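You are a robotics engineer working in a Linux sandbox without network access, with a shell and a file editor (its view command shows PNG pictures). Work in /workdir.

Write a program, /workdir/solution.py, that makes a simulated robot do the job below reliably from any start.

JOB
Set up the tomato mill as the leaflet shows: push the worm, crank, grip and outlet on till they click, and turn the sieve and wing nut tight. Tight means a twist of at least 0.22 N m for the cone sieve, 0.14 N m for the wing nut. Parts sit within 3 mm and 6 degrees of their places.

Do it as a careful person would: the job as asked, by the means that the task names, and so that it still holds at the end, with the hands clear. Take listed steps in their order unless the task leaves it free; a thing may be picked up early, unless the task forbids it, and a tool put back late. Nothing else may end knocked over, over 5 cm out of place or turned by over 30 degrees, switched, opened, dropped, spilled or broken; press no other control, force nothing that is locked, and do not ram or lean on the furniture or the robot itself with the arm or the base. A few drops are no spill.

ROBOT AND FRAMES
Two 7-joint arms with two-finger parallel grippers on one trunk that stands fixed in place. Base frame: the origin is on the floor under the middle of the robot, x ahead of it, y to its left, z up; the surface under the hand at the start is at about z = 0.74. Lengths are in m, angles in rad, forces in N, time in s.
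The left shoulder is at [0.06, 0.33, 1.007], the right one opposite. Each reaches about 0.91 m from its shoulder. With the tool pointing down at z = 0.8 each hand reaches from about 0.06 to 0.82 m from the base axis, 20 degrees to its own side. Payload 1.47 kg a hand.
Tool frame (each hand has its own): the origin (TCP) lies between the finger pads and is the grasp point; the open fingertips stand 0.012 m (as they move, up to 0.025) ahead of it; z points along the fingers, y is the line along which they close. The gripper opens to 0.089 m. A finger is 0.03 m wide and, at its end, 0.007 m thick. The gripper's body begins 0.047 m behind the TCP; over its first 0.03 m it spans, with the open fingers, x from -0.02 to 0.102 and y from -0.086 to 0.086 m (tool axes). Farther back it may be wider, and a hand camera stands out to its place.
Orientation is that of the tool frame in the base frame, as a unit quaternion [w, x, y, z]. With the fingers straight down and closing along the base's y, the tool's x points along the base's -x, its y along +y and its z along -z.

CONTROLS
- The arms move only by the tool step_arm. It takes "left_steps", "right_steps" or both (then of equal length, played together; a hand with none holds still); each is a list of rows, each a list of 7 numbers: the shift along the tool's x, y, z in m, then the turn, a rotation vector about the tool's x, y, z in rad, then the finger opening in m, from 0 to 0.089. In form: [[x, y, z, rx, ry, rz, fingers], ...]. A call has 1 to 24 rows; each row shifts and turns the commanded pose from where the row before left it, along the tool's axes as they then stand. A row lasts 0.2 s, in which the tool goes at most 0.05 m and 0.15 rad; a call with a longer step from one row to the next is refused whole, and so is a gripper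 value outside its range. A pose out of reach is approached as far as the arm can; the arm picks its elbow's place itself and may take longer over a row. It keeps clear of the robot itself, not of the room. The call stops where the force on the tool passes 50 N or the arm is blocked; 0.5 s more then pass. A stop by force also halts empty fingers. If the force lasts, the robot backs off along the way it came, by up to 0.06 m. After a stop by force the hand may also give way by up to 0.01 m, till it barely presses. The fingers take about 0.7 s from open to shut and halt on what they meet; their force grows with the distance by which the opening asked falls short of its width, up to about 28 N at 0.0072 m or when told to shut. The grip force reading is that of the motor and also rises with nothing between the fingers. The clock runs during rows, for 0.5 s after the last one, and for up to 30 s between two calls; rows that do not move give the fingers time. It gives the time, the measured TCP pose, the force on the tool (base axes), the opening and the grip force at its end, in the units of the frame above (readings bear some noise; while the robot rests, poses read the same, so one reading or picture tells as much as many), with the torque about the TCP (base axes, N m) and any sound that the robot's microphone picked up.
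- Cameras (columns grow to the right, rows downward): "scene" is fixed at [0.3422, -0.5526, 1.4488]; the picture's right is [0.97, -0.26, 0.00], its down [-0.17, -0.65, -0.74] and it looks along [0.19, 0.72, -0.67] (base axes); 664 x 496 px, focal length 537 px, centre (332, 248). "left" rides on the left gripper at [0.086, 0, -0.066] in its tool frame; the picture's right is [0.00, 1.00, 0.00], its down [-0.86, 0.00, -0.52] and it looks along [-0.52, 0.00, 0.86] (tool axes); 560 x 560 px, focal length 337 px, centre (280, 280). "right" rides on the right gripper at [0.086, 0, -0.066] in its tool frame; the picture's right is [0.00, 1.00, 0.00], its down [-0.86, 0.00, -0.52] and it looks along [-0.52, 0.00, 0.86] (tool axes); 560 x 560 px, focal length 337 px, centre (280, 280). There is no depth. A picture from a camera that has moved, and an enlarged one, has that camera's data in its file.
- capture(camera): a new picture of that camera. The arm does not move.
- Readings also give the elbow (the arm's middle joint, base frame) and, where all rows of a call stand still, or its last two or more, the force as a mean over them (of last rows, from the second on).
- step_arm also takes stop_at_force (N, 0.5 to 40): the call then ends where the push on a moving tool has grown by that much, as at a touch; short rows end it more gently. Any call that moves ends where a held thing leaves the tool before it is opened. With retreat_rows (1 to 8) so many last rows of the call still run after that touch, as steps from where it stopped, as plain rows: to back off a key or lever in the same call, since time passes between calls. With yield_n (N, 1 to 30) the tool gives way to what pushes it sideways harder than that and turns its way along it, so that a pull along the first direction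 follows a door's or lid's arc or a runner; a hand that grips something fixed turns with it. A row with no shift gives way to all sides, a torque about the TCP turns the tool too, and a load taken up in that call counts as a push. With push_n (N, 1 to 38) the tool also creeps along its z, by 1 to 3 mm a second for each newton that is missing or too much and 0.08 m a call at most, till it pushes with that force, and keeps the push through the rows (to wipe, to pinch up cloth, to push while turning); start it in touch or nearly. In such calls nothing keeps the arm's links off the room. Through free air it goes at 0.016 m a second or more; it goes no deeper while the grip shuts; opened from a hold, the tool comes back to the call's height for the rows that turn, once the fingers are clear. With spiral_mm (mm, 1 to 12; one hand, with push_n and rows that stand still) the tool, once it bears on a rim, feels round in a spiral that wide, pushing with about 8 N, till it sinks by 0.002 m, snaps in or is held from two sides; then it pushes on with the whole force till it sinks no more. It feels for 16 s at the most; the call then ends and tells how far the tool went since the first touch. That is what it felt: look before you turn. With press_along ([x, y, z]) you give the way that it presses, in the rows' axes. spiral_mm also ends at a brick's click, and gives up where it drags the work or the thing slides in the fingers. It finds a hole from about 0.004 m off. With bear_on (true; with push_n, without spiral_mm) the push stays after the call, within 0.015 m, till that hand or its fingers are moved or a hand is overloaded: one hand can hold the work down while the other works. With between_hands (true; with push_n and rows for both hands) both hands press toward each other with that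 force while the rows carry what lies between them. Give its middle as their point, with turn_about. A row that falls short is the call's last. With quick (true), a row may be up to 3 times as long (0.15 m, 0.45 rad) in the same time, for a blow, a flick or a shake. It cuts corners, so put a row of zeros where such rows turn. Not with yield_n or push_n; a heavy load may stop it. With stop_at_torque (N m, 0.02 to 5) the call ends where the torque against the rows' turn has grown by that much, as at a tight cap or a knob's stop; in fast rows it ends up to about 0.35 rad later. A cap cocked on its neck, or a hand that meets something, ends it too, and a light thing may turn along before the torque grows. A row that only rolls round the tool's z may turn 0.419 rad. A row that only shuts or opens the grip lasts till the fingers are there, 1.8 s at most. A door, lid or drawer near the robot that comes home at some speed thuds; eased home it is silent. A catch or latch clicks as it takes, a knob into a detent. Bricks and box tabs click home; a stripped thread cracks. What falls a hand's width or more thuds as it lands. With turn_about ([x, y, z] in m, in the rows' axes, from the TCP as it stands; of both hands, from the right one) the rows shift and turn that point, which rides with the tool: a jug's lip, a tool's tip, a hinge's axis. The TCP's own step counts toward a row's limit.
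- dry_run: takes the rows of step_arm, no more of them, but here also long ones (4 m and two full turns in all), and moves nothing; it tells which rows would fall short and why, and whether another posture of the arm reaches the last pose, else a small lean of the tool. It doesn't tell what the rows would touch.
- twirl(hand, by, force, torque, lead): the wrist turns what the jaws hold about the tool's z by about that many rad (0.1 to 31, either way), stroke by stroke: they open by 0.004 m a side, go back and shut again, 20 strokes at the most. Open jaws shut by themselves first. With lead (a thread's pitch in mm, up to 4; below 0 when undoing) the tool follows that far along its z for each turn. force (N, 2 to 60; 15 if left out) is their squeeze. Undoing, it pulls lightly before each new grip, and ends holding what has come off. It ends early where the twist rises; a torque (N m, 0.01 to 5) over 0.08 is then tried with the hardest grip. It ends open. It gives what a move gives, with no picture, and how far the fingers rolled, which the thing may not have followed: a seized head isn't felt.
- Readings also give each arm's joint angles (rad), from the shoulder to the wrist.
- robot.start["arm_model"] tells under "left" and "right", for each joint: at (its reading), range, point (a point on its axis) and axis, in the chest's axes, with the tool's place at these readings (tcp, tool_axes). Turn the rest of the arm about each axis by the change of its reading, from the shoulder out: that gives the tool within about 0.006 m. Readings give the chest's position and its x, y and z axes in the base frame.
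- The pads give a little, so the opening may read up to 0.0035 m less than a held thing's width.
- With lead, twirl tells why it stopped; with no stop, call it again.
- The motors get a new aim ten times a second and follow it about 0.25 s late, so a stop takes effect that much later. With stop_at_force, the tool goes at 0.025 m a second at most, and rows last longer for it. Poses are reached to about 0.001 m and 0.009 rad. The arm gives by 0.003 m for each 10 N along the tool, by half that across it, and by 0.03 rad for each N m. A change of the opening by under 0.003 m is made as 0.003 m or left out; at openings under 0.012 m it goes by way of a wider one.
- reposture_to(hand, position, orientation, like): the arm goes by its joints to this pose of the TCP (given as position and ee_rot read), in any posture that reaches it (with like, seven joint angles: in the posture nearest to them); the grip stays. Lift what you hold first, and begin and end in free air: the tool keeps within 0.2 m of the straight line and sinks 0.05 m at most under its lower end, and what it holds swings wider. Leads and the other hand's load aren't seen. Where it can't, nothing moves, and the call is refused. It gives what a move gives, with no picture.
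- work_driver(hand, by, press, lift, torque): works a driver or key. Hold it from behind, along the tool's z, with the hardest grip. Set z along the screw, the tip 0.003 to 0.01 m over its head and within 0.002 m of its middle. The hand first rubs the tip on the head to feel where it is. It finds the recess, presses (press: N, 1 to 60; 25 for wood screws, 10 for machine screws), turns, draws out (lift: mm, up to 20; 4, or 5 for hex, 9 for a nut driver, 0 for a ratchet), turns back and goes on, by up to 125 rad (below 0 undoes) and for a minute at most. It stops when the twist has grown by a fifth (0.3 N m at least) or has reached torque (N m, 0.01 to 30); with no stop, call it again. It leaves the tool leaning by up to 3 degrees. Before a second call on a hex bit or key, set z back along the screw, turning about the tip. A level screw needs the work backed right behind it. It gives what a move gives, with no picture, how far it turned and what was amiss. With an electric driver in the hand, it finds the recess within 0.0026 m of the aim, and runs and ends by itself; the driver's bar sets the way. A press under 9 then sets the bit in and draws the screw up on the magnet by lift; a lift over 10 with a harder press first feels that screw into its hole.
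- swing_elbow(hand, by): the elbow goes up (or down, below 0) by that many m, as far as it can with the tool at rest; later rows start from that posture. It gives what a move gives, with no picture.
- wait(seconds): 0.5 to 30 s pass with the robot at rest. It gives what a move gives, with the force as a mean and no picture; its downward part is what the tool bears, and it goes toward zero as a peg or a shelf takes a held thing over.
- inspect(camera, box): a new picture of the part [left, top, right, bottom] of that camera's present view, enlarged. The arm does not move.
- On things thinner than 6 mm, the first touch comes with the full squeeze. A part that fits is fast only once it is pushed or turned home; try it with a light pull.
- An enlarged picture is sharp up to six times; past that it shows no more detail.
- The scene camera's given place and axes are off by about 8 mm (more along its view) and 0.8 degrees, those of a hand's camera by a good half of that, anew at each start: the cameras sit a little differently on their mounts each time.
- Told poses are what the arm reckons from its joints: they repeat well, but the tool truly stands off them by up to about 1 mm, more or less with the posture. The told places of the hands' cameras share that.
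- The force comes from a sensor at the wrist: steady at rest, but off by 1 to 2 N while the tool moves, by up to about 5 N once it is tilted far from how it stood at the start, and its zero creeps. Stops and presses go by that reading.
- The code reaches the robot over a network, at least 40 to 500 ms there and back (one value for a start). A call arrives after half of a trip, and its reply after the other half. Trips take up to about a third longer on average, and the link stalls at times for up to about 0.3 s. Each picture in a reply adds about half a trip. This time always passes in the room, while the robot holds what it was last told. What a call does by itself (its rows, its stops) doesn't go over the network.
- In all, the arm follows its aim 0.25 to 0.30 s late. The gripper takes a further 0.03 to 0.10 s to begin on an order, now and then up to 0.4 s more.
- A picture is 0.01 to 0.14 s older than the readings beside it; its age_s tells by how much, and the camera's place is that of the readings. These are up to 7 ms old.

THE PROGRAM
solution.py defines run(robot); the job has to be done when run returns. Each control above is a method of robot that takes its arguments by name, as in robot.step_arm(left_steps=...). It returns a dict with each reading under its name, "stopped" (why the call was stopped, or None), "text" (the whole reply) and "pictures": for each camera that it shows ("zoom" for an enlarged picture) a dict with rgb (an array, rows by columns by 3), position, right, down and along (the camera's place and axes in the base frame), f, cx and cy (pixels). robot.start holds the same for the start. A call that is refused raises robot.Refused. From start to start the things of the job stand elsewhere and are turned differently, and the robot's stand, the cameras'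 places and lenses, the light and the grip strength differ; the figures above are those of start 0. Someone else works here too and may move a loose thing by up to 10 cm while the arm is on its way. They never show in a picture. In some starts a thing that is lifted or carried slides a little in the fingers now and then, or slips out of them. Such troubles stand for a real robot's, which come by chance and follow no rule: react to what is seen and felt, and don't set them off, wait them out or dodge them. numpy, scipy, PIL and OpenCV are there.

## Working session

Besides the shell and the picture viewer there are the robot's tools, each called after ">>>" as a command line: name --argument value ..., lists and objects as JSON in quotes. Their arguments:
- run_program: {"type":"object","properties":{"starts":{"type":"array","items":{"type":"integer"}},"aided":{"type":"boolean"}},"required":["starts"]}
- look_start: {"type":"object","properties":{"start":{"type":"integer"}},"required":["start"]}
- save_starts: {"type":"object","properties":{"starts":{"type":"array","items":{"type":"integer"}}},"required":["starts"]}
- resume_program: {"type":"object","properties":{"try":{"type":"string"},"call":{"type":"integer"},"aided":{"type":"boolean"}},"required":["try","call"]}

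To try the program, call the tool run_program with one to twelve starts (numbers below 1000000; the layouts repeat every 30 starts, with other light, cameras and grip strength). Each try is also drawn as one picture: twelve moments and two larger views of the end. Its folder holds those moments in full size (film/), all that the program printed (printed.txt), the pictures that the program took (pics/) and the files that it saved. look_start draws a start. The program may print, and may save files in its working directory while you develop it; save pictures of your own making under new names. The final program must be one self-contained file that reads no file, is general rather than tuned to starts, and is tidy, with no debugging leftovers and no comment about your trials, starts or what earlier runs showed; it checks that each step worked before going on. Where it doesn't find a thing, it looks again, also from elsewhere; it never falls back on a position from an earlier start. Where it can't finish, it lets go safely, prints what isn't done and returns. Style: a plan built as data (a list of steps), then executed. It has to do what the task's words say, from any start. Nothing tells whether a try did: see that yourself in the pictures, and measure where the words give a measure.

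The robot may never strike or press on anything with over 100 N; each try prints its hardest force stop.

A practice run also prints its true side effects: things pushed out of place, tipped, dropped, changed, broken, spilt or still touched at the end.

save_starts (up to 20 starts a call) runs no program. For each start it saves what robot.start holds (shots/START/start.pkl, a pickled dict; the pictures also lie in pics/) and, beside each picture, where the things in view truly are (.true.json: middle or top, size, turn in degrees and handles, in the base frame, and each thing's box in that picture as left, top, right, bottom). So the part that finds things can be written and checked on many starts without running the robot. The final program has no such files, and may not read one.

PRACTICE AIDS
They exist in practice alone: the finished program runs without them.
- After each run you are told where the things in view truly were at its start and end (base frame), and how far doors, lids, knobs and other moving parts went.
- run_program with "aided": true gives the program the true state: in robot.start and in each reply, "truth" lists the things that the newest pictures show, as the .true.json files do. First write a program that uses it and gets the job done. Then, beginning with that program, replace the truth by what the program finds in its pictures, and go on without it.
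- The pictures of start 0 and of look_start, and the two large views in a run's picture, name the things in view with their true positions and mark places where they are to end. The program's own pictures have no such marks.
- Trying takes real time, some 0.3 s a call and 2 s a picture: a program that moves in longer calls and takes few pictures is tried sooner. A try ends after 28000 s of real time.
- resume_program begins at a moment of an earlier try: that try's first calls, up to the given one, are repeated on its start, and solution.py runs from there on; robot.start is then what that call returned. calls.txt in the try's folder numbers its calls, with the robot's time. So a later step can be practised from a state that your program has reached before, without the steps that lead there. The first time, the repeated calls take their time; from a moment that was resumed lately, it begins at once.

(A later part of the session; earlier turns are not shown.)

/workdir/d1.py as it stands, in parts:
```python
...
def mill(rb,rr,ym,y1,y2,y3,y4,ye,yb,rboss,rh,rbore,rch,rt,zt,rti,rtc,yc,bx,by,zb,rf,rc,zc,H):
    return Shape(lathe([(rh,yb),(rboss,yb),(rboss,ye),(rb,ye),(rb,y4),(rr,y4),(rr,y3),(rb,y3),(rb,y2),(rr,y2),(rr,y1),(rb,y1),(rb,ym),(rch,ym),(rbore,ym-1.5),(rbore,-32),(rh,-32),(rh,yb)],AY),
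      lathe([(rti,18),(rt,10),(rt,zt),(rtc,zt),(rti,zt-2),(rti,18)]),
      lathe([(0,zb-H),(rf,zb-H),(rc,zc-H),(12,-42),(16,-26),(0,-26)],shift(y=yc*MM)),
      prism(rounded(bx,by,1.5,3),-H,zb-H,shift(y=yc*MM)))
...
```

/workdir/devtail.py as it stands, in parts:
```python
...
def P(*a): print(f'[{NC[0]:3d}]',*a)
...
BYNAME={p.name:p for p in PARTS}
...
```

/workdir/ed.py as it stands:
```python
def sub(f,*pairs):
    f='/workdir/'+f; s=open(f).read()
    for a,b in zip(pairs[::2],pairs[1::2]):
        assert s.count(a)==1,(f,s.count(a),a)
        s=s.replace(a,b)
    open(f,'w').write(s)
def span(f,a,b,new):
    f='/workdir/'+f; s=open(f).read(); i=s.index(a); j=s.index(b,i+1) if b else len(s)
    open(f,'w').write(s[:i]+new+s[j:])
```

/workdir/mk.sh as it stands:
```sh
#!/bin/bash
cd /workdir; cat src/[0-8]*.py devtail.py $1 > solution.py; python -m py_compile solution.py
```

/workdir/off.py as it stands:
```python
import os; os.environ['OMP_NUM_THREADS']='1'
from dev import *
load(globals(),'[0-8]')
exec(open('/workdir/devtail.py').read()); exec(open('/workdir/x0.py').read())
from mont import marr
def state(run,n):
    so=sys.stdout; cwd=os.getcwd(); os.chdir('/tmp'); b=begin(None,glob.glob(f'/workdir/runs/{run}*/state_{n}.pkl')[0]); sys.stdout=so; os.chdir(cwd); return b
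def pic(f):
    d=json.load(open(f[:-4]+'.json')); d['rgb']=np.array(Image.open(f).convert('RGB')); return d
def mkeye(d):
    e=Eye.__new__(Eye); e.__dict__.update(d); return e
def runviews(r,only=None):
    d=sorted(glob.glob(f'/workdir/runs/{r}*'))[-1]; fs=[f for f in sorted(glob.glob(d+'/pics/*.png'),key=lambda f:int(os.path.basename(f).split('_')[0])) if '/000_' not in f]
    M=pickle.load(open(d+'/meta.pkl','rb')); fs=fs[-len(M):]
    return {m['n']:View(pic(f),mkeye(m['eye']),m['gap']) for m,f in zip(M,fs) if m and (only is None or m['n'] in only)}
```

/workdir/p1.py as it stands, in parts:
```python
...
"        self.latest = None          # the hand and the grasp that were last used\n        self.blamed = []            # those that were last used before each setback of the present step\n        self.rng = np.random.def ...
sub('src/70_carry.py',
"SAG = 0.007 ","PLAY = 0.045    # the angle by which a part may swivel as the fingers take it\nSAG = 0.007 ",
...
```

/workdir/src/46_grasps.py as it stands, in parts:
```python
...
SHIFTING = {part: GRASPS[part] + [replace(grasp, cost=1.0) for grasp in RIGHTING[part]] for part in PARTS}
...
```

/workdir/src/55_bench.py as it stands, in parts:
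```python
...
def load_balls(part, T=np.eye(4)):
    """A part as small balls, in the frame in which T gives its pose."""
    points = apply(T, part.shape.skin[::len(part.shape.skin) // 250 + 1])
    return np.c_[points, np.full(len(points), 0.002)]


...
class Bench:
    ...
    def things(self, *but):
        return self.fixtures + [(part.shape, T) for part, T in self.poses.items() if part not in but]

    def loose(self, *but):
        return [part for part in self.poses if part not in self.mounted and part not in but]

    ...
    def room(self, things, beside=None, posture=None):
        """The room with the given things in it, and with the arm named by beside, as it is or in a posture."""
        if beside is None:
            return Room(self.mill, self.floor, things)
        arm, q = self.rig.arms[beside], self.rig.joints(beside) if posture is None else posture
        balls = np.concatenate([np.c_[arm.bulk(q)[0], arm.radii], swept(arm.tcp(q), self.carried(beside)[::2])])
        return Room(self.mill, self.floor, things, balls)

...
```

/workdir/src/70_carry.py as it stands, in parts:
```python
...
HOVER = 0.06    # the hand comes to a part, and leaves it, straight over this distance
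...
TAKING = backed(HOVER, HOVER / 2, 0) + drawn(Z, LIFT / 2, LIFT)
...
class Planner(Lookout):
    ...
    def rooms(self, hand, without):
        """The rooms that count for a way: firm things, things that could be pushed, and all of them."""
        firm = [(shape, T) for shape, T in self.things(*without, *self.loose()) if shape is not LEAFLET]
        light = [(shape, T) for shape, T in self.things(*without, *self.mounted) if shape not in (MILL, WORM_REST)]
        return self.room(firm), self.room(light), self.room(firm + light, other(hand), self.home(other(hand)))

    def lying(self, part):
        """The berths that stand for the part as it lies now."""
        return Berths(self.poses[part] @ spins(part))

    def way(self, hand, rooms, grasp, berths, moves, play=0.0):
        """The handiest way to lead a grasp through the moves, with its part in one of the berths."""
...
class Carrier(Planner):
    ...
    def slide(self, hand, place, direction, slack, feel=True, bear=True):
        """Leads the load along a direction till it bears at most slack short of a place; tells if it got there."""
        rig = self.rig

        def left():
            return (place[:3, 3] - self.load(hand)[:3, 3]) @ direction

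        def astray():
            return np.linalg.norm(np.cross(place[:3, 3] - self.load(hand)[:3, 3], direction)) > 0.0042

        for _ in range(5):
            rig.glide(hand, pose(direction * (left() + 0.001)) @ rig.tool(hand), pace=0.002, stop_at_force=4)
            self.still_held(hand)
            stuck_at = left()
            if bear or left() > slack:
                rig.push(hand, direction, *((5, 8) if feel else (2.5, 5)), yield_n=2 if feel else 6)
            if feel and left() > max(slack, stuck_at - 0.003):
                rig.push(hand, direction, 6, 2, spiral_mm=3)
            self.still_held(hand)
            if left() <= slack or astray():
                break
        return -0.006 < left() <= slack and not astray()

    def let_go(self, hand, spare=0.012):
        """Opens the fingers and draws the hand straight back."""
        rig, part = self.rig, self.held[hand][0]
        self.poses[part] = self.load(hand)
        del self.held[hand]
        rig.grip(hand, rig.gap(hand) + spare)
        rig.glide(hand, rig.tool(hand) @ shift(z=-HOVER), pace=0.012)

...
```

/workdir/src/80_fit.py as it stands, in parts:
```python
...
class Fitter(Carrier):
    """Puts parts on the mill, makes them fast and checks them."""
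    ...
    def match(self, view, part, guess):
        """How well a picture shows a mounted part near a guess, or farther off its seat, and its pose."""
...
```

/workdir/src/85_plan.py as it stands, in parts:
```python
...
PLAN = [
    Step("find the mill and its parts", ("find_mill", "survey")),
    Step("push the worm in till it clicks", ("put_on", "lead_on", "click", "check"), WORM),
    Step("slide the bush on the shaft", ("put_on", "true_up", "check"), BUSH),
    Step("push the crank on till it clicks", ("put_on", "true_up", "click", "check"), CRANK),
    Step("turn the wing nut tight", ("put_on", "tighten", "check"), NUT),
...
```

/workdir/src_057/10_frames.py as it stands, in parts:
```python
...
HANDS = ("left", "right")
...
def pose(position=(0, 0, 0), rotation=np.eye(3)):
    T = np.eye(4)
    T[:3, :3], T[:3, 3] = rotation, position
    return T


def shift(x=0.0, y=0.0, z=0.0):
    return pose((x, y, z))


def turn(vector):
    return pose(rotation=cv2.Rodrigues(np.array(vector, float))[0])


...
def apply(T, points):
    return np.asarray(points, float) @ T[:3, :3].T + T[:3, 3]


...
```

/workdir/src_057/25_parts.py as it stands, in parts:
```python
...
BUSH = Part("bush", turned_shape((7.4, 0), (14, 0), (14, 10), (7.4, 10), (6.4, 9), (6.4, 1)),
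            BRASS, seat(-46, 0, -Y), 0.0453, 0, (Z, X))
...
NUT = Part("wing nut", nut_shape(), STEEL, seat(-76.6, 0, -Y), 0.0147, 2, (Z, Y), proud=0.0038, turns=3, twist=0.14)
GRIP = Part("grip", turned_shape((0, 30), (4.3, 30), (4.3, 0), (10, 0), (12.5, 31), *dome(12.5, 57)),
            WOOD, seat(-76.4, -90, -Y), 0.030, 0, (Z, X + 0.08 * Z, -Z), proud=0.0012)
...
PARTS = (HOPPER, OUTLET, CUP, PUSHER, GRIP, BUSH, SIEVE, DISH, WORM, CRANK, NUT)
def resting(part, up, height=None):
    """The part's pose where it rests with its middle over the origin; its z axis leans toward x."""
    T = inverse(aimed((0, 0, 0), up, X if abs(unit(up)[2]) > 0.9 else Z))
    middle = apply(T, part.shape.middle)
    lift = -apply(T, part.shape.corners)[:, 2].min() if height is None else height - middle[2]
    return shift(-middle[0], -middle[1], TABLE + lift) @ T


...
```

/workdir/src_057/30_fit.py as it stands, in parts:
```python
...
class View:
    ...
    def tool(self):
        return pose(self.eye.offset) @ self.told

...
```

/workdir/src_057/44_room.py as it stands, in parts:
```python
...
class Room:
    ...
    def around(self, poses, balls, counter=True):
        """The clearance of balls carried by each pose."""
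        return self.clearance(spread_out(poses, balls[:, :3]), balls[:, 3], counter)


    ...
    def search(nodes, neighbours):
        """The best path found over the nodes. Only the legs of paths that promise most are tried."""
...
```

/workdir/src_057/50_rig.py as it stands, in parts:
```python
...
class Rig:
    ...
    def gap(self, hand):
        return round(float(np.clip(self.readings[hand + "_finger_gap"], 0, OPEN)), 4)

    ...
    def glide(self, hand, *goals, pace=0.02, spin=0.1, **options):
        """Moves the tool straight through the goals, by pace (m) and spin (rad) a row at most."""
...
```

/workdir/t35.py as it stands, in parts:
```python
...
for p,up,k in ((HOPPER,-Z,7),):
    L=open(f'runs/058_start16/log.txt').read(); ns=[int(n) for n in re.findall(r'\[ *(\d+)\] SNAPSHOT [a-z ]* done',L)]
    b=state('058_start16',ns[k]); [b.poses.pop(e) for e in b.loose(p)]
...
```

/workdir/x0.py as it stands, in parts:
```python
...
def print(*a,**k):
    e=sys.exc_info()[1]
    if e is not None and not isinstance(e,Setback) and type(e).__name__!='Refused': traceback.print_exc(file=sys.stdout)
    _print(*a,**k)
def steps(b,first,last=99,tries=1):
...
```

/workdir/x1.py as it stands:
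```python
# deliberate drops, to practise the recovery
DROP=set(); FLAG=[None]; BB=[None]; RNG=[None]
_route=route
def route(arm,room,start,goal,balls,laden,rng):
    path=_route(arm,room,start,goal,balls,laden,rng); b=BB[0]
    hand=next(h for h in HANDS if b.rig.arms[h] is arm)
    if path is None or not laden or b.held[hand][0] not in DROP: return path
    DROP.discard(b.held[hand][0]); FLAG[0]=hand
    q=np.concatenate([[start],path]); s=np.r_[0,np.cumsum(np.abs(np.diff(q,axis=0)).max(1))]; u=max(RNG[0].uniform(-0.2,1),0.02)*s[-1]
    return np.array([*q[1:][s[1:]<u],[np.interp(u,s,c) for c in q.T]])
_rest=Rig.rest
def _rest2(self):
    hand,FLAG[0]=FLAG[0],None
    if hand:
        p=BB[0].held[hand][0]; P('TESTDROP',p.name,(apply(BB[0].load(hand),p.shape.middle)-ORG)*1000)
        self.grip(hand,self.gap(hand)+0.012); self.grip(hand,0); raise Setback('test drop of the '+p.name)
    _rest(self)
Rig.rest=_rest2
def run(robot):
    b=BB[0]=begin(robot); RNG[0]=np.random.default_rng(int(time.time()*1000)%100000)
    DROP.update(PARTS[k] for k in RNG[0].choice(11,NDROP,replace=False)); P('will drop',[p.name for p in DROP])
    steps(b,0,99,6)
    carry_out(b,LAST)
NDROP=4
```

```bash
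cd /workdir && for r in 061_start14 061_start4; do echo == $r; grep -B12 -A14 "g=0.0/.*STOP.*left the tool" runs/$r/log.txt | grep -v TRUTH | grep -E "pick|load|left the tool|close_look|handling" | sed -e 's/F=.*g=/g=/' -e 's/like=.*//' -e 's/\(left\|right\) joints.*//' | cut -c1-150; done; grep -n "50 N\|force on the tool passed" runs/062_start0/log.txt | cut -c1-300 | head -3;  grep -A40 "TESTDROP cup" runs/062_start0/log.txt | grep -v TRUTH | sed -e 's/M=.*g=/g=/' -e 's/like=.*//' -e 's/\(left\|right\) joints.*//' | cut -c1-140
```

```text
== 061_start14
[115] close_look right bush 0.83 [717.01  79.66 744.42] moved [0.52 0.  ]
[118] close_look left wing nut 0.67 [537.75  92.79 751.82] moved [1.23 0.82]
    122 t=250.0 step_arm r {'stop_at_force': 8} p=[ 14.17 -93.39 -81.24] g=0.0/22.3  STOP 
[131] close_look right bush 0.75 [717.38  80.4  744.88] moved [0.67 0.  ]
[131] < handling (bush . . ()) (Way(3.31 right w28 tilt40 at [  17.  -89. -130.] z [ 0.32  0.56 -0.77]) Way(0.32 right w28 tilt40 at [ -0. -46.   0.] 
[131] < handling (bush . . (hopper outlet cup grip sieve dish crank wing nut  (Way(3.31 right w28 tilt40 at [  17.  -89. -130.] z [ 0.32  0.56 -0.77])
[131] > pick (bush Way(3.31 right w28 tilt40 at [  17.  -89. -130.] z [ 0.32  0.56 -0.77]))
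[136] close_look right bush 0.83 [717.18  80.55 744.53] moved [0.43 0.  ]
    142 t=283.8 step_arm r {'stop_at_force': 8} p=[ 14.32 -92.54 -60.74] g=0.0/21.8  STOP 
[151] close_look right bush 0.78 [710.03  84.53 744.88] moved [0.23 0.  ]
[151] < handling (bush . . ()) (Way(1.02 right w28 tilt40 at [  10.  -85. -130.] z [ 0.62  0.17 -0.77]) Way(0.47 right w28 tilt40 at [ -0. -46.   0.] 
[151] < handling (bush . . (hopper outlet cup grip sieve dish crank wing nut  (Way(0.82 right w28 tilt40 at [  10.  -85. -130.] z [ 0.62  0.17 -0.77])
== 061_start4
[359] load grip 0.8206185582485702 change in tool [-0.08 -0.08  0.06 -0.27 -0.17 -0.09] middle [   1.45 -145.    -90.61]
    361 t=645.5 step_arm r {'stop_at_force': 4} p=[ -10.56 -154.19  -78.57] g=0.0/18.8  STOP 
[368] close_look right grip 0.32 [ 598.5  -135.19  768.5 ] moved [1.61 0.  ]
[369] close_look right grip 0.29 [ 591.43 -107.78  768.52] moved [2.62 0.  ]
[370] close_look right grip 0.9 [ 599.91 -124.6   751.52] moved [0.98 1.59]
103:    89 t=209.3 step_arm l  p=[-5.93 67.25 19.61] F=[ 0.  -0.9  0.8] M=[ 0.05 -0.1   0.01] g=52.4/0.4  STOP left joints allow a turn about the tool's z of: [5.585, -1.571] | stops so far: 1, the hardest at 50 N | stopped in row 3 (left hand): the force on the tool passed its limit at 50 N (the re
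106:    91 t=212.5 step_arm l {'stop_at_force': 8} p=[-5.84 71.29 18.81] F=[-1.4  1.2  1.4] M=[ 0.01 -0.07  0.02] g=51.9/0.0  STOP left joints allow a turn about the tool's z of: [5.585, -1.571] | stops so far: 1, the hardest at 50 N | stopped in row 3 (left hand): the force on the tool changed by a
112:    93 t=215.8 step_arm l {'stop_at_force': 8} p=[-9.15 81.58 34.99] F=[-0.6 -0.8  0.8] M=[ 0.1  -0.06  0.01] g=51.9/0.1   left joints allow a turn about the tool's z of: [5.411, -1.745] | stops so far: 1, the hardest at 50 N
[ 58] TESTDROP cup [-110.98  109.9   -34.66]
    59 t=146.3 step_arm l  p=[-110.2   111.67  -11.21] F=[-0.1 -0.1  0.6] g=66.9/0.0   
    60 t=147.6 step_arm l  p=[-110.3   111.67  -11.31] F=[-0.1 -0.2  0.6] g=0.0/22.4   
push the worm in till it clicks: test drop of the cup
[ 60] SNAPSHOT setback real 282s cpu 85s
    61 t=148.7 step_arm l  p=[-110.3   111.67  -11.31] F=[ 0.  -0.2  0.5] g=12.1/0.1   
    62 t=150.6 step_arm l  p=[-106.19  123.76   48.1 ] F=[-0.3  0.   0.6] g=12.1/0.1   
[ 62] > search (cup .)
    63 t=152.5 reposture_to l  p=[-131.73   75.78  199.65] F=[-0.4 -0.3 -0.2] g=12.1/0.0 dq 0.03 
    64 t=153.7 wait l {'seconds': 0.5} p=[-131.83   75.98  199.45] F=[-0.1 -0.2  0.2] g=12.1/0.0   
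[ 66] close_look left cup 0.85 [542.29 156.99 763.02] moved [0.16 0.  ]
[ 66] > put_on (worm)
[ 66] < boxed_in (worm) () cpu 14.4
[ 66] < handling (worm . . ()) (Way(0.15 left w40 tilt90 at [-224.   36. -106.] z [ 0.    0.01 -1.  ]) Way(0.18 left w40 tilt90 at [ -0. -35
[ 66] > pick (worm Way(0.15 left w40 tilt90 at [-224.   36. -106.] z [ 0.    0.01 -1.  ]))
    67 t=171.8 reposture_to l  p=[-220.17  148.92  -33.29] F=[-0.6  0.   0.1] g=12.1/0.1 dq 0.02 
    68 t=173.0 wait l {'seconds': 0.5} p=[-219.87  148.72  -33.09] F=[-0.3 -0.2  0.5] g=12.1/0.0   
    69 t=174.2 step_arm l  p=[-219.87  148.72  -33.09] F=[-0.3 -0.4  0.5] g=55.7/0.0   
[ 70] close_look left worm 0.73 [430.74 171.11 766.73] moved [2.78 0.77]
[ 71] < glance (left) False cpu 0.1
[ 73] close_look right worm 0.66 [431.6  172.62 765.11] moved [1.83 0.96]
[ 73] < glance (right) False cpu 1.4
    74 t=178.8 step_arm l  p=[-218.97  149.11  -43.51] F=[-0.3 -0.1  0.6] g=55.7/0.0   
    75 t=181.4 step_arm l {'stop_at_force': 5} p=[-220.21  147.75  -90.91] F=[ 0.  -0.1  0.9] g=55.7/0.0   
    76 t=182.5 step_arm l  p=[-219.51  147.55  -90.71] F=[-0.3  0.1  0.9] g=40.0/27.6   
    77 t=185.0 step_arm l {'stop_at_force': 8} p=[-219.48  147.81  -51.21] F=[ 0.  -0.3 -1. ] g=40.0/28.1   
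[ 78] load worm 0.6561010809217465 change in tool [ 0.88  0.08  0.8   0.03 -0.5  -0.13] middle [-219.26  152.94  -64.03]
[ 78] > line_up (left .)
    79 t=188.4 reposture_to l  p=[-214.85  174.68   30.06] F=[ 0.  -0.4 -0.5] g=40.0/28.0 dq 0.04 
    80 t=189.8 reposture_to l  p=[-53.43 187.33  45.68] F=[-0.5 -0.3 -0.8] g=40.0/28.1 dq 0.06 
    81 t=191.0 reposture_to l  p=[ -3.65 178.73  12.24] F=[-0.7 -0.2 -0.5] g=40.0/27.9 dq 0.03 
    82 t=192.2 wait l {'seconds': 0.5} p=[ -3.25 179.13  11.94] F=[-0.5 -0.3 -0.9] g=40.0/28.0   
[ 83] load worm 0.6305667253168978 change in tool [-0.43 -0.06  0.29  0.05 -0.31  0.1 ] middle [  0.1  183.69  -0.48]
    84 t=193.7 step_arm l  p=[ -3.35 174.05  12.54] F=[-0.3 -0.2 -0.9] g=40.0/27.5   
[ 84] < line_up (left .) . cpu 1.8
[ 84] > slide (left . . . True False)
    85 t=199.2 step_arm l {'stop_at_force': 4} p=[ -2.83 125.44  11.82] F=[-0.2 -0.3 -0.9] g=40.0/27.7   
    86 t=204.8 step_arm l {'stop_at_force': 4} p=[-3.12 78.95 11.71] F=[-1.2 -0.8  0.2] g=40.0/28.1  STOP 
    87 t=207.1 step_arm l {'push_n': 4.699791892276151, 'press_along': [-0.9999650368053523, 0.005126602899738065, -0.006606293179945352], '
```

```bash
cd /workdir && cat > sh <<'E'
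#!/bin/bash
# sh run first last [width]: the log between two calls, shortened
awk -v a=$2 -v b=$3 '{ if (match($0,/^\[ *[0-9]+\]/)) n=substr($0,2,RLENGTH-2)+0; else if (match($0,/^ +[0-9]+ t=/)) n=$1+0; if (n>=a && n<=b) print }' /workdir/runs/$1/log.txt | sed -e 's/ t=[0-9.]*//' -e 's/M=\[[^]]*\] //' -e 's/like=.*\] *\(STOP\)\?/\1/' -e 's/\(left\|right\) joints allow[^]]*\]//' -e "s/'press_along': \[[^]]*\],\?//" -e 's/\([0-9]\.[0-9][0-9]\)[0-9]*/\1/g' -e 's/  */ /g' -e 's/step_arm/s/;s/reposture_to/rp/' | cut -c1-${4:-150}
E
chmod +x sh; ./sh 062_start0 86 96; ./sh 061_start14 113 123; ./sh 061_start4 345 362
```

```text
 86 s l {'stop_at_force': 4} p=[-3.12 78.95 11.71] F=[-1.2 -0.8 0.2] g=40.0/28.1 STOP | stopped in row 24 (left hand): the force on the tool changed b
 87 s l {'push_n': 4.69, 'yield_n': 2} p=[-3.23 71.25 12.01] F=[ 0. 3.7 -0.3] g=40.0/28.4 
[ 87] < slide (left . . . True False) True cpu 0.0
[ 87] > lead_on (worm)
 88 s l p=[-2.13 71.34 11.81] F=[2.4 3.4 0. ] g=51.7/0.1 
 89 s l p=[-5.93 67.25 19.61] F=[ 0. -0.9 0.8] g=52.4/0.4 STOP | stops so far: 1, the hardest at 50 N | stopped in row 3 (left hand): the force on the
[ 90] on mill worm 0.60 77 [-2.9 0.06 50.2 ] tilt 1.9 roll -56.0 middle [-0.13 75.08 -1.07]
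[ 90] TRUTH white worm [-0.27 76.6 -1.05] yaw 173.0 tilt 92 {}
 91 s l {'stop_at_force': 8} p=[-5.84 71.29 18.81] F=[-1.4 1.2 1.4] g=51.9/0.0 STOP | stops so far: 1, the hardest at 50 N | stopped in row 3 (left ha
push the worm in till it clicks: the left arm stopped on its way: stopped in row 3 (left hand): the force on the tool changed by as much as was asked;
[ 91] SNAPSHOT setback real 368s cpu 108s
[ 91] > lead_on (worm)
[ 92] on mill worm 0.65 78 [-3. 0.52 50.26] tilt 1.9 roll -54.8 middle [-0.48 75.14 -0.95]
[ 92] TRUTH white worm [-0.27 76.6 -1.05] yaw 173.0 tilt 92 {}
 93 s l {'stop_at_force': 8} p=[-9.15 81.58 34.99] F=[-0.6 -0.8 0.8] g=51.9/0.1 | stops so far: 1, the hardest at 50 N
 94 s l {'stop_at_force': 8} p=[-14.43 97.96 56.21] F=[-0.5 -0.5 0.1] g=51.9/0.0 | stops so far: 1, the hardest at 50 N
 95 rp l p=[-19.82 114.84 75.93] F=[-0.4 -0.6 0.6] g=51.9/0.1 dq 0.01 stops so far: 1, the hardest at 50 N
 96 rp l p=[-30.51 131.46 63.15] F=[-0.5 -0.3 0.5] g=51.9/0.0 dq 0.07 stops so far: 1, the hardest at 50 N
 113 rp r p=[ -3.9 -125.69 -54.72] F=[-0.3 1.5 -2. ] g=44.4/0.1 dq 0.01 
 114 wait r {'seconds': 0.5} p=[ -4.4 -125.69 -55.12] F=[-0.1 1.3 -1.5] g=44.4/0.0 
[115] close_look right bush 0.83 [717.01 79.66 744.42] moved [0.52 0. ]
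[116] < glance (right) False cpu 0.1
[118] close_look left wing nut 0.67 [537.75 92.79 751.82] moved [1.23 0.82]
[118] < glance (left) False cpu 0.6
 119 s r p=[ -1.13 -119.71 -63.77] F=[-0.4 1.3 -1.3] g=44.4/0.0 
 120 s r {'stop_at_force': 5} p=[ 13.98 -94.18 -101.34] F=[ 0.1 1.7 -1.7] g=44.4/0.1 
 121 s r p=[ 13.78 -94.18 -101.44] F=[ 0.1 1.6 -1.4] g=27.9/27.9 
 122 s r {'stop_at_force': 8} p=[ 14.17 -93.39 -81.24] F=[-0.2 1.8 -1.4] g=0.0/22.3 STOP | stopped in row 5 (right hand): the held thing left the tool
slide the bush on the shaft: the bush left the fingers
[123] SNAPSHOT setback real 357s cpu 75s
[345] close_look right grip 0.85 [ 359.95 -102.71 751.8 ] moved [1.07 2.42]
[346] < glance (right) False cpu 0.1
[348] close_look left cup 0.65 [605.13 173.18 762.84] moved [1.01 0. ]
[348] < glance (left) False cpu 0.6
 349 s r p=[-170.97 -134. -53.7 ] F=[-0.4 -0.2 -0.2] g=40.3/0.0 
 350 s r {'stop_at_force': 5} p=[-178.62 -130.47 -101.79] F=[-0.4 -0.2 0. ] g=40.3/0.1 
 351 s r p=[-178.72 -130.57 -101.79] F=[-0.3 -0.3 0. ] g=24.4/27.6 
 352 s r {'stop_at_force': 8} p=[-178.48 -130.2 -61.69] F=[-0.5 -0.1 -0.5] g=24.4/28.4 
[353] load grip 0.80 change in tool [-0.53 -0.17 -0.72 -0.29 -0.04 -0. ] middle [-190.31 -123.22 -77.11]
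[353] TRUTH crank grip [-190.31 -124.48 -76.47] yaw 60.0 tilt 90 {}
[353] > line_up (right .)
 354 rp r p=[ -52.94 -203.16 -32.27] F=[-0.7 0.1 -0.8] g=24.4/27.8 dq 0.07 
 355 rp r p=[ -15.3 -195.58 -54.14] F=[-0.7 -0.1 -1.1] g=24.4/28.0 dq 0.00 
 356 rp r p=[ -9.73 -158.66 -25.26] F=[-0.6 -0.2 -1.4] g=24.4/28.2 dq 0.03 
 357 rp r p=[ -9.43 -158.47 -80.56] F=[-0.5 -0.5 -1.5] g=24.4/27.7 dq 0.03 
 358 wait r {'seconds': 0.5} p=[ -9.63 -158.17 -80.26] F=[-0.6 -0.5 -1.5] g=24.4/28.1 
[359] load grip 0.82 change in tool [-0.08 -0.08 0.06 -0.27 -0.17 -0.09] middle [ 1.45 -145. -90.61]
[359] TRUTH crank grip [ 1.69 -146.48 -90.47] yaw 0.0 tilt 90 {}
 360 s r p=[ -10.56 -154.09 -78.57] F=[-0.3 -0.6 -1. ] g=22.9/1.1 
[360] < line_up (right .) . cpu 1.4
[360] > slide (right . . . True True)
 361 s r {'stop_at_force': 4} p=[ -10.56 -154.19 -78.57] F=[-0.3 -0.6 -1. ] g=0.0/18.8 STOP | stopped in row 1 (right hand): the held thing left the t
push the grip on till it clicks: the grip left the fingers
[361] SNAPSHOT setback real 916s cpu 227s
 362 s r p=[ -10.56 -154.19 -78.57] F=[-0.1 -0.5 -0.9] g=12.0/0.1 
```

```bash
cd /workdir && python - <<'E'
from ed import *
f='src/70_carry.py'
sub(f,"""                break
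        return -0.006 < left() <= slack and not astray()
""","""                break
        if not bear and left() < 0:
            rig.glide(hand, pose(direction * left()) @ rig.tool(hand), pace=0.002, yield_n=2)
        return -0.006 < left() <= slack and not astray()
""")
sub(f,"rig.glide(hand, rig.tool(hand) @ shift(z=-HOVER), pace=0.012)","rig.glide(hand, rig.tool(hand) @ shift(z=-HOVER), pace=0.005, stop_at_force=15)")
E
cat > t36.py <<'E'
# map of where a fallen part can be taken up
from off import *
p=BYNAME[sys.argv[1]]; up=p.ups[int(sys.argv[2])]; s=sys.argv[3]; ny=int(sys.argv[4])
L=open(f'runs/{s}/log.txt').read(); ns=[int(n) for n in re.findall(r'\[ *(\d+)\] SNAPSHOT [a-z ]* done',L)]
b=state(s,ns[[st.part for st in PLAN].index(p)-1]); [b.poses.pop(e) for e in b.loose(p)]
print(p.name,up,b.mill[:3,3]); xs=np.arange(-0.28,0.17,0.04); print('     ',' '.join('%4d'%(x*1000) for x in xs))
R={h:b.rooms(h,(p,)) for h in HANDS}
for y in np.arange(-0.23,0.06,0.035):
    row=[]
    for x in xs:
        ok=n=0
        for yaw in np.arange(ny)*2*np.pi/ny+0.3:
            T=shift(*(b.mill[:2,3]+(x,y)))@turn(Z*yaw)@resting(p,up)
            if not b.room(b.things(p)).around(T[None],load_balls(p),counter=False)[0]>-0.001 or (abs(x)<.043 and abs(y-.006)<.04): continue
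            b.poses[p]=T; n+=1
            ok+=any(np.isfinite(b.way(h,R[h],g,b.lying(p),TAKING).cost) for h in HANDS[::-1] for g in SHIFTING[p][::-1])
        row.append(' %d/%d'%(ok,n) if ok<n else '   .' if n else '   #')
    print('%5d'%(y*1000),' '.join(row),flush=True)
E
(timeout 550 python t36.py grip 1 061_start24 5 > /tmp/a1.txt & (timeout 250 python t36.py bush 0 061_start24 1; timeout 300 python t36.py bush 1 061_start24 3) > /tmp/a2.txt; wait); cat /tmp/a1.txt /tmp/a2.txt
```

```text
grip [1.   0.   0.08] [0.7  0.27 0.87]
      -280 -240 -200 -160 -120  -79  -39    0   40   80  120  160
 -230    .    #    #    #  0/2  0/2  0/2  0/2  0/2  0/2  0/4  0/5
 -195    .    .    .    .    .    .    .  4/5  3/5  1/5  0/5  0/5
 -160    .    .    .    .    .    .    .    .  4/5  1/3  0/5  0/5
 -125    .    .    .    .    .    .    .  2/5  1/5  0/2  0/2  0/5
  -90    .    .    .    .    .    .    .  3/5  0/5  0/2  0/1  0/5
  -54    .    .    .    .    .    .  2/3  0/2  0/3  0/2    #  0/5
  -19    .    .    .    .    .    .    #    #    #  0/5    #  0/5
   15    .    .    .    .    .    .    #    #    #  0/5    #  0/5
   50    .    .    .    .    .    .    #    #    #  0/5    .  0/2
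bush [0. 0. 1.] [0.7  0.27 0.87]
      -280 -240 -200 -160 -120  -79  -39    0   40   80  120  160
 -230    .    #    #    #    .    .  0/1  0/1  0/1  0/1  0/1  0/1
 -195    .    .    .    .    .    .    .    .    .    .  0/1  0/1
 -160    .    .    .    .    .    .    .    .    .    #  0/1  0/1
 -125    .    .    .    .    .    .    .    .    .    #  0/1  0/1
  -90    .    .    .    .    .    .    .    .    .  0/1  0/1  0/1
  -54    .    .    .    .    .    .    .    .  0/1  0/1    #  0/1
  -19    .    .    .    .    .    .    #    #    #  0/1    #  0/1
   15    .    .    .    .    .    .    #    #    #  0/1    #  0/1
   50    .    #    .    .    .    .    #    #    #  0/1    #  0/1
bush [1. 0. 0.] [0.7  0.27 0.87]
      -280 -240 -200 -160 -120  -79  -39    0   40   80  120  160
 -230    .    #    #    #  1/3  0/3  0/3  0/3  0/3  0/3  0/3  0/3
 -195    .    .    .    .    .    .    .    .  2/3  1/3  0/3  0/3
 -160    .    .    .    .    .    .    .  2/3    .    #  0/3  0/3
 -125    .    .    .    .    .    .    .    .    .  0/1  0/3  0/3
  -90    .    .    .    .    .    .    .    .  1/3  0/3  0/3  0/3
  -54    .    .    .    .    .    .    .  2/3  0/3  0/3    #  0/3
  -19    .    .    .    .    .    .    #    #    #  0/3    #  0/3
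   15    .    .    .    .    .    .    #    #    #  0/3    #  0/3
   50    .    .    .    .    .    .    #    #    #  0/3  0/2  0/3
```

```bash
cd /workdir && python - <<'E'
import re,glob,numpy as np
for f in sorted(glob.glob('runs/05[7-9]_*/log.txt')+glob.glob('runs/06[0-2]_*/log.txt')):
    out=[]; first=False
    for l in open(f):
        if '> pick' in l or '> lead_on' in l: first=True
        m=re.match(r'\[ *(\d+)\] load ([a-z ]+) ([\d.]+) change in tool \[([^\]]*)\]',l)
        if m:
            v=np.array(m[4].split(),float)
            d=np.linalg.norm(v[:3]+np.cross(np.radians(v[3:]),(0,0,12)))
            if d>(3.2 if first else 1.8): out.append('%s%s:%.1f/%.0f°'%(m[2],'^' if first else '',d,v[4]))
            first=False
        if 'g=0.0' in l and 'left the tool' in l: out.append('DROP')
        m=re.search(r' g=([\d.]+)/([\d.]+)',l)
    if out: print(f[5:-8],' '.join(out))
E
```

```text
057_start12 crank:2.4/0° dish:2.2/1°
057_start14 crank:5.6/0° hopper:2.0/5°
057_start4 crank^:3.7/1° DROP
057_start5 DROP hopper^:3.9/-0° dish:2.6/0°
057_start6 crank^:3.5/0°
057_start9 crank:2.7/0°
058_start16 crank:3.2/-1°
058_start17 wing nut:6.6/0° grip:2.9/-2° grip:3.4/-1° grip:2.4/1° dish:8.4/-2°
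058_start20 crank:2.4/0° grip^:4.6/6°
058_start22 worm:1.9/3°
060_start13 cup^:11.5/1° cup:6.5/-3° DROP
060_start23 hopper:1.8/6°
060_start24 DROP
060_start25 crank:6.5/-1° sieve^:13.7/0°
060_start26 crank:4.9/-0°
060_start27 dish^:10.0/0°
061_start14 DROP DROP dish:5.1/3° cup^:8.0/1° cup:8.8/-3°
061_start23 dish:6.1/-3°
061_start24 crank:8.7/-2°
061_start4 DROP sieve:3.8/1°
062_start0 crank:2.4/0° cup:2.1/-2°
062_start1 crank:2.4/1°
062_start3 sieve^:11.1/-2° sieve:10.7/2°
```

```bash
cd /workdir && python - <<'E'
from ed import *
sub('x1.py',"DROP=set();","DROP=[];","DROP.discard(","DROP.remove(","max(RNG[0].uniform(-0.2,1),0.02)","min(RNG[0].uniform(0.1,1.3),0.999)","self.gap(hand)+0.012","self.gap(hand)+0.005",
"DROP.update(PARTS[k] for k in RNG[0].choice(11,NDROP,replace=False)); P('will drop',[p.name for p in DROP])\n    steps(b,0,99,6)","DROP.extend([BUSH,NUT,GRIP,GRIP]*2)\n    steps(b,0,GRIP,8)")
sub('x1.py',"def run(robot):","""_se=Fitter.search
def _se2(self,part,near=None):
    _se(self,part,near); T=self.poses[part]; P('FOUND',part.name,np.round((apply(T,part.shape.middle)-ORG)*1000),'up',T[2,:3])
Fitter.search=_se2
def run(robot):""")
E
cat ov; ./mk.sh "x0.py x1.py"
```

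```text
#!/bin/bash
# overview of runs: ./ov 047
p=${1:-$(ls /workdir/runs | tail -1 | cut -c1-3)}
for d in /workdir/runs/$p*; do echo "## $(basename $d)"; grep -vE "^ +[0-9]+ t=|^\[ *[0-9]+\] (>|<|load|TRUTH|close_look|on mill|twist|=====|mv|SNAPSHOT setback)|^ *[~^]+$" $d/log.txt | sed -e 's/SNAPSHOT //' -e 's/ done real \([0-9]*\)s cpu \([0-9]*\)s/ \1\/\2;/' | cut -c1-170 | sed -e ':a;/;$/{N;s/;\n/; /;ba}'; done
```

>>> run_program --starts '[5,7,9,10,11,12]' --aided true

```text
start 5: the program ran to its end; ended at 824 s after 418 calls; force stops 0; side effects: none; picture: runs/063_start5/film.png
truly, at the start (base frame, m): brass bush middle [0.587, -0.171, 0.745], turned 88.0 degrees; red hopper middle [0.32, 0.389, 0.778], turned -95.0 degrees; beech pusher middle [0.404, 0.044, 0.796], turned 82.0 degrees; sauce dish middle [0.472, 0.408, 0.758], turned -137.0 degrees; skin cup middle [0.502, 0.141, 0.763], turned -156.0 degrees; white worm middle [0.257, 0.149, 0.766], turned 97.0 degrees; cone sieve middle [0.442, 0.239, 0.794], turned 71.0 degrees; skin outlet middle [0.397, 0.152, 0.759], turned -92.0 degrees; mill crank middle [0.278, -0.054, 0.752], turned -4.0 degrees; wing nut middle [0.372, -0.044, 0.753], turned -88.0 degrees; crank grip middle [0.558, -0.048, 0.768], turned 70.0 degrees; oak stave middle [0.395, -0.249, 0.801], turned -180.0 degrees; oak stave middle [0.435, -0.249, 0.801], turned -180.0 degrees; oak stave middle [0.475, -0.249, 0.801], turned -180.0 degrees; oak stave middle [0.515, -0.249, 0.801], turned -180.0 degrees; oak stave middle [0.395, -0.301, 0.801], turned -180.0 degrees
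truly, at the end (base frame, m): brass bush middle [0.5, -0.032, 0.87], turned -180.0 degrees; red hopper middle [0.32, 0.389, 0.778], turned -95.0 degrees; beech pusher middle [0.331, 0.24, 0.796], turned 113.0 degrees; sauce dish middle [0.472, 0.408, 0.758], turned -137.0 degrees; skin cup middle [0.502, 0.141, 0.763], turned -156.0 degrees; white worm middle [0.5, 0.044, 0.87], turned -180.0 degrees; cone sieve middle [0.442, 0.239, 0.794], turned 71.0 degrees; skin outlet middle [0.397, 0.152, 0.759], turned -92.0 degrees; mill crank middle [0.5, -0.062, 0.825], turned 1.0 degrees; wing nut middle [0.506, -0.063, 0.753], turned -115.0 degrees; crank grip middle [0.407, -0.145, 0.752], turned 60.0 degrees; oak stave middle [0.395, -0.301, 0.801], turned -180.0 degrees; oak stave middle [0.395, -0.249, 0.801], turned -180.0 degrees; oak stave middle [0.435, -0.301, 0.801], turned -180.0 degrees; oak stave middle [0.435, -0.249, 0.801], turned -180.0 degrees; oak stave middle [0.475, -0.301, 0.801], turned -180.0 degrees

start 7: the program ran to its end; ended at 1447 s after 731 calls; force stops 0; side effects: none; picture: runs/063_start7/film.png
truly, at the start (base frame, m): brass bush middle [0.446, -0.123, 0.745], turned -7.0 degrees; red hopper middle [0.506, 0.422, 0.778], turned -13.0 degrees; beech pusher middle [0.591, -0.01, 0.796], turned -75.0 degrees; sauce dish middle [0.679, 0.249, 0.758], turned -96.0 degrees; skin cup middle [0.703, 0.136, 0.763], turned 84.0 degrees; white worm middle [0.419, 0.148, 0.766], turned 89.0 degrees; cone sieve middle [0.542, 0.295, 0.794], turned 162.0 degrees; skin outlet middle [0.764, 0.054, 0.759], turned 105.0 degrees; mill crank middle [0.434, -0.057, 0.752], turned 4.0 degrees; wing nut middle [0.575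, 0.164, 0.753], turned -23.0 degrees; crank grip middle [0.53, -0.096, 0.768], turned 110.0 degrees; worm rest middle [0.419, 0.138, 0.751], turned -91.0 degrees; oak stave middle [0.545, -0.249, 0.801], turned -180.0 degrees; oak stave middle [0.545, -0.301, 0.801], turned -180.0 degrees; oak stave middle [0.585, -0.249, 0.801], turned -180.0 degrees; strainer disc middle [0.44, -0.265, 0.752], turned 90.0 degrees
truly, at the end (base frame, m): brass bush middle [0.65, -0.032, 0.87], turned 0.0 degrees; red hopper middle [0.506, 0.422, 0.778], turned -13.0 degrees; beech pusher middle [0.421, 0.279, 0.796], turned 0.0 degrees; sauce dish middle [0.679, 0.25, 0.758], turned -95.0 degrees; skin cup middle [0.741, 0.399, 0.763], turned 175.0 degrees; white worm middle [0.65, 0.044, 0.87], turned -180.0 degrees; cone sieve middle [0.542, 0.295, 0.794], turned 162.0 degrees; skin outlet middle [0.521, 0.079, 0.759], turned 60.0 degrees; mill crank middle [0.65, -0.062, 0.825], turned 180.0 degrees; wing nut middle [0.65, -0.07, 0.87], turned 0.0 degrees; crank grip middle [0.618, 0.045, 0.76], turned 111.0 degrees; oak stave middle [0.545, -0.249, 0.801], turned -180.0 degrees; oak stave middle [0.545, -0.301, 0.801], turned -180.0 degrees; strainer disc middle [0.44, -0.265, 0.752], turned 90.0 degrees; oak spacer middle [0.425, -0.37, 0.755], turned 90.0 degrees; oak stave middle [0.585, -0.249, 0.801], turned -180.0 degrees

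start 9: the program ran to its end; ended at 2207 s after 967 calls; force stops 0; side effects: none; picture: runs/063_start9/film.png
truly, at the start (base frame, m): brass bush middle [0.393, -0.044, 0.745], turned 61.0 degrees; red hopper middle [0.447, 0.393, 0.778], turned 103.0 degrees; beech pusher middle [0.579, 0.097, 0.796], turned -146.0 degrees; sauce dish middle [0.694, 0.375, 0.758], turned -66.0 degrees; skin cup middle [0.406, 0.168, 0.763], turned 85.0 degrees; white worm middle [0.311, 0.196, 0.766], turned 99.0 degrees; cone sieve middle [0.573, 0.249, 0.794], turned 30.0 degrees; skin outlet middle [0.462, -0.002, 0.759], turned 179.0 degrees; mill crank middle [0.362, -0.134, 0.752], turned 30.0 degrees; wing nut middle [0.251, -0.099, 0.753], turned 60.0 degrees; crank grip middle [0.565, -0.099, 0.768], turned 36.0 degrees; oak stave middle [0.445, -0.249, 0.801], turned -180.0 degrees; oak stave middle [0.485, -0.249, 0.801], turned -180.0 degrees; oak stave middle [0.445, -0.301, 0.801], turned -180.0 degrees; oak stave middle [0.525, -0.249, 0.801], turned -180.0 degrees; oak stave middle [0.485, -0.301, 0.801], turned -180.0 degrees
truly, at the end (base frame, m): brass bush middle [0.55, -0.032, 0.87], turned 0.0 degrees; red hopper middle [0.447, 0.393, 0.778], turned 103.0 degrees; beech pusher middle [0.44, 0.258, 0.796], turned 154.0 degrees; sauce dish middle [0.694, 0.375, 0.758], turned -66.0 degrees; skin cup middle [0.406, 0.168, 0.763], turned 85.0 degrees; white worm middle [0.55, 0.044, 0.87], turned -180.0 degrees; cone sieve middle [0.573, 0.249, 0.794], turned 30.0 degrees; skin outlet middle [0.32, 0.319, 0.759], turned -135.0 degrees; mill crank middle [0.379, -0.02, 0.752], turned -1.0 degrees; wing nut middle [0.251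, -0.099, 0.753], turned 60.0 degrees; crank grip middle [0.564, -0.061, 0.752], turned -1.0 degrees; oak stave middle [0.445, -0.301, 0.801], turned -180.0 degrees; oak stave middle [0.445, -0.249, 0.801], turned -180.0 degrees; oak stave middle [0.485, -0.301, 0.801], turned -180.0 degrees; oak stave middle [0.485, -0.249, 0.801], turned -180.0 degrees; oak stave middle [0.525, -0.301, 0.801], turned -180.0 degrees

start 10: the program ran to its end; ended at 787 s after 363 calls; force stops 0; side effects: none; picture: runs/063_start10/film.png
truly, at the start (base frame, m): brass bush middle [0.688, 0.044, 0.745], turned -73.0 degrees; red hopper middle [0.371, 0.472, 0.778], turned -109.0 degrees; beech pusher middle [0.611, 0.189, 0.796], turned -91.0 degrees; sauce dish middle [0.535, 0.462, 0.758], turned -2.0 degrees; skin cup middle [0.692, 0.438, 0.763], turned -89.0 degrees; white worm middle [0.388, 0.231, 0.766], turned 72.0 degrees; cone sieve middle [0.571, 0.303, 0.794], turned -154.0 degrees; skin outlet middle [0.422, 0.033, 0.759], turned -168.0 degrees; mill crank middle [0.395, -0.05, 0.752], turned 20.0 degrees; wing nut middle [0.6, -0.118, 0.753], turned 25.0 degrees; crank grip middle [0.527, 0.019, 0.768], turned -133.0 degrees; oak stave middle [0.495, -0.199, 0.801], turned -180.0 degrees; oak stave middle [0.535, -0.199, 0.801], turned -180.0 degrees; oak stave middle [0.495, -0.251, 0.801], turned -180.0 degrees; oak stave middle [0.575, -0.199, 0.801], turned -180.0 degrees; oak stave middle [0.535, -0.251, 0.801], turned -180.0 degrees
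truly, at the end (base frame, m): brass bush middle [0.6, 0.018, 0.87], turned 0.0 degrees; red hopper middle [0.371, 0.472, 0.778], turned -109.0 degrees; beech pusher middle [0.471, 0.128, 0.796], turned -151.0 degrees; sauce dish middle [0.535, 0.462, 0.758], turned -2.0 degrees; skin cup middle [0.692, 0.438, 0.763], turned -89.0 degrees; white worm middle [0.6, 0.094, 0.87], turned -1.0 degrees; cone sieve middle [0.532, 0.236, 0.794], turned -154.0 degrees; skin outlet middle [0.422, 0.033, 0.759], turned -168.0 degrees; mill crank middle [0.6, -0.012, 0.825], turned 19.0 degrees; wing nut middle [0.591, 0.159, 0.75], turned -56.0 degrees; crank grip middle [0.527, 0.019, 0.768], turned -133.0 degrees; oak stave middle [0.495, -0.251, 0.801], turned -180.0 degrees; oak stave middle [0.495, -0.199, 0.801], turned -180.0 degrees; oak stave middle [0.535, -0.251, 0.801], turned -180.0 degrees; worm rest middle [0.385, 0.221, 0.751], turned -108.0 degrees; oak stave middle [0.535, -0.199, 0.801], turned -180.0 degrees

start 11: the program ran to its end; ended at 855 s after 399 calls; force stops 0; side effects: none; picture: runs/063_start11/film.png
truly, at the start (base frame, m): brass bush middle [0.602, -0.047, 0.745], turned -175.0 degrees; red hopper middle [0.407, 0.548, 0.778], turned 76.0 degrees; beech pusher middle [0.431, 0.373, 0.796], turned -150.0 degrees; sauce dish middle [0.571, 0.574, 0.758], turned 84.0 degrees; skin cup middle [0.577, 0.439, 0.763], turned 84.0 degrees; white worm middle [0.342, 0.329, 0.766], turned 87.0 degrees; cone sieve middle [0.55, 0.285, 0.794], turned -45.0 degrees; skin outlet middle [0.455, 0.228, 0.759], turned -179.0 degrees; mill crank middle [0.415, 0.144, 0.752], turned 1.0 degrees; wing nut middle [0.533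, 0.01, 0.753], turned -113.0 degrees; crank grip middle [0.637, 0.059, 0.768], turned -121.0 degrees; oak stave middle [0.495, -0.099, 0.801], turned -180.0 degrees; oak stave middle [0.535, -0.099, 0.801], turned -180.0 degrees; oak stave middle [0.495, -0.151, 0.801], turned -180.0 degrees; worm rest middle [0.342, 0.319, 0.751], turned -93.0 degrees; oak stave middle [0.535, -0.151, 0.801], turned -180.0 degrees
truly, at the end (base frame, m): brass bush middle [0.6, 0.118, 0.87], turned 180.0 degrees; red hopper middle [0.407, 0.548, 0.778], turned 76.0 degrees; beech pusher middle [0.431, 0.373, 0.796], turned -150.0 degrees; sauce dish middle [0.571, 0.574, 0.758], turned 84.0 degrees; skin cup middle [0.577, 0.439, 0.763], turned 84.0 degrees; white worm middle [0.6, 0.194, 0.87], turned 0.0 degrees; cone sieve middle [0.493, 0.296, 0.794], turned -46.0 degrees; skin outlet middle [0.69, 0.469, 0.759], turned 46.0 degrees; mill crank middle [0.6, 0.088, 0.825], turned 1.0 degrees; wing nut middle [0.516, 0.053, 0.75], turned 174.0 degrees; crank grip middle [0.363, -0.042, 0.752], turned -140.0 degrees; oak stave middle [0.495, -0.151, 0.801], turned -180.0 degrees; oak stave middle [0.495, -0.099, 0.801], turned -180.0 degrees; oak stave middle [0.535, -0.151, 0.801], turned -180.0 degrees; worm rest middle [0.342, 0.319, 0.751], turned -92.0 degrees; oak stave middle [0.535, -0.099, 0.801], turned -180.0 degrees

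start 12: the program ran to its end; ended at 396 s after 197 calls; force stops 0; side effects: none; picture: runs/063_start12/film.png
truly, at the start (base frame, m): brass bush middle [0.511, 0.024, 0.745], turned -39.0 degrees; red hopper middle [0.408, 0.404, 0.778], turned 86.0 degrees; beech pusher middle [0.635, 0.154, 0.796], turned 122.0 degrees; sauce dish middle [0.845, 0.369, 0.758], turned -46.0 degrees; skin cup middle [0.686, 0.24, 0.763], turned -6.0 degrees; white worm middle [0.427, 0.202, 0.766], turned 79.0 degrees; cone sieve middle [0.594, 0.346, 0.794], turned -116.0 degrees; skin outlet middle [0.519, 0.138, 0.759], turned 145.0 degrees; mill crank middle [0.529, -0.134, 0.752], turned 30.0 degrees; wing nut middle [0.666, -0.069, 0.753], turned -135.0 degrees; crank grip middle [0.745, 0.109, 0.768], turned -133.0 degrees; worm rest middle [0.425, 0.191, 0.751], turned -101.0 degrees; oak stave middle [0.545, -0.249, 0.801], turned -180.0 degrees; oak stave middle [0.585, -0.249, 0.801], turned -180.0 degrees; oak stave middle [0.545, -0.301, 0.801], turned -180.0 degrees; strainer disc middle [0.44, -0.265, 0.752], turned 90.0 degrees
truly, at the end (base frame, m): brass bush middle [0.791, 0.066, 0.745], turned -27.0 degrees; red hopper middle [0.408, 0.404, 0.778], turned 86.0 degrees; beech pusher middle [0.421, -0.041, 0.796], turned 77.0 degrees; sauce dish middle [0.845, 0.369, 0.758], turned -46.0 degrees; skin cup middle [0.686, 0.24, 0.763], turned -6.0 degrees; white worm middle [0.65, 0.044, 0.87], turned -180.0 degrees; cone sieve middle [0.594, 0.346, 0.794], turned -116.0 degrees; skin outlet middle [0.519, 0.138, 0.759], turned 145.0 degrees; mill crank middle [0.529, -0.134, 0.752], turned 30.0 degrees; wing nut middle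 [0.522, -0.089, 0.75], turned -178.0 degrees; crank grip middle [0.566, 0.03, 0.752], turned -62.0 degrees; worm rest middle [0.425, 0.191, 0.751], turned -101.0 degrees; oak stave middle [0.545, -0.301, 0.801], turned -180.0 degrees; oak stave middle [0.545, -0.249, 0.801], turned -180.0 degrees; oak spacer middle [0.425, -0.37, 0.755], turned 90.0 degrees; oak stave middle [0.585, -0.301, 0.801], turned -180.0 degrees
```

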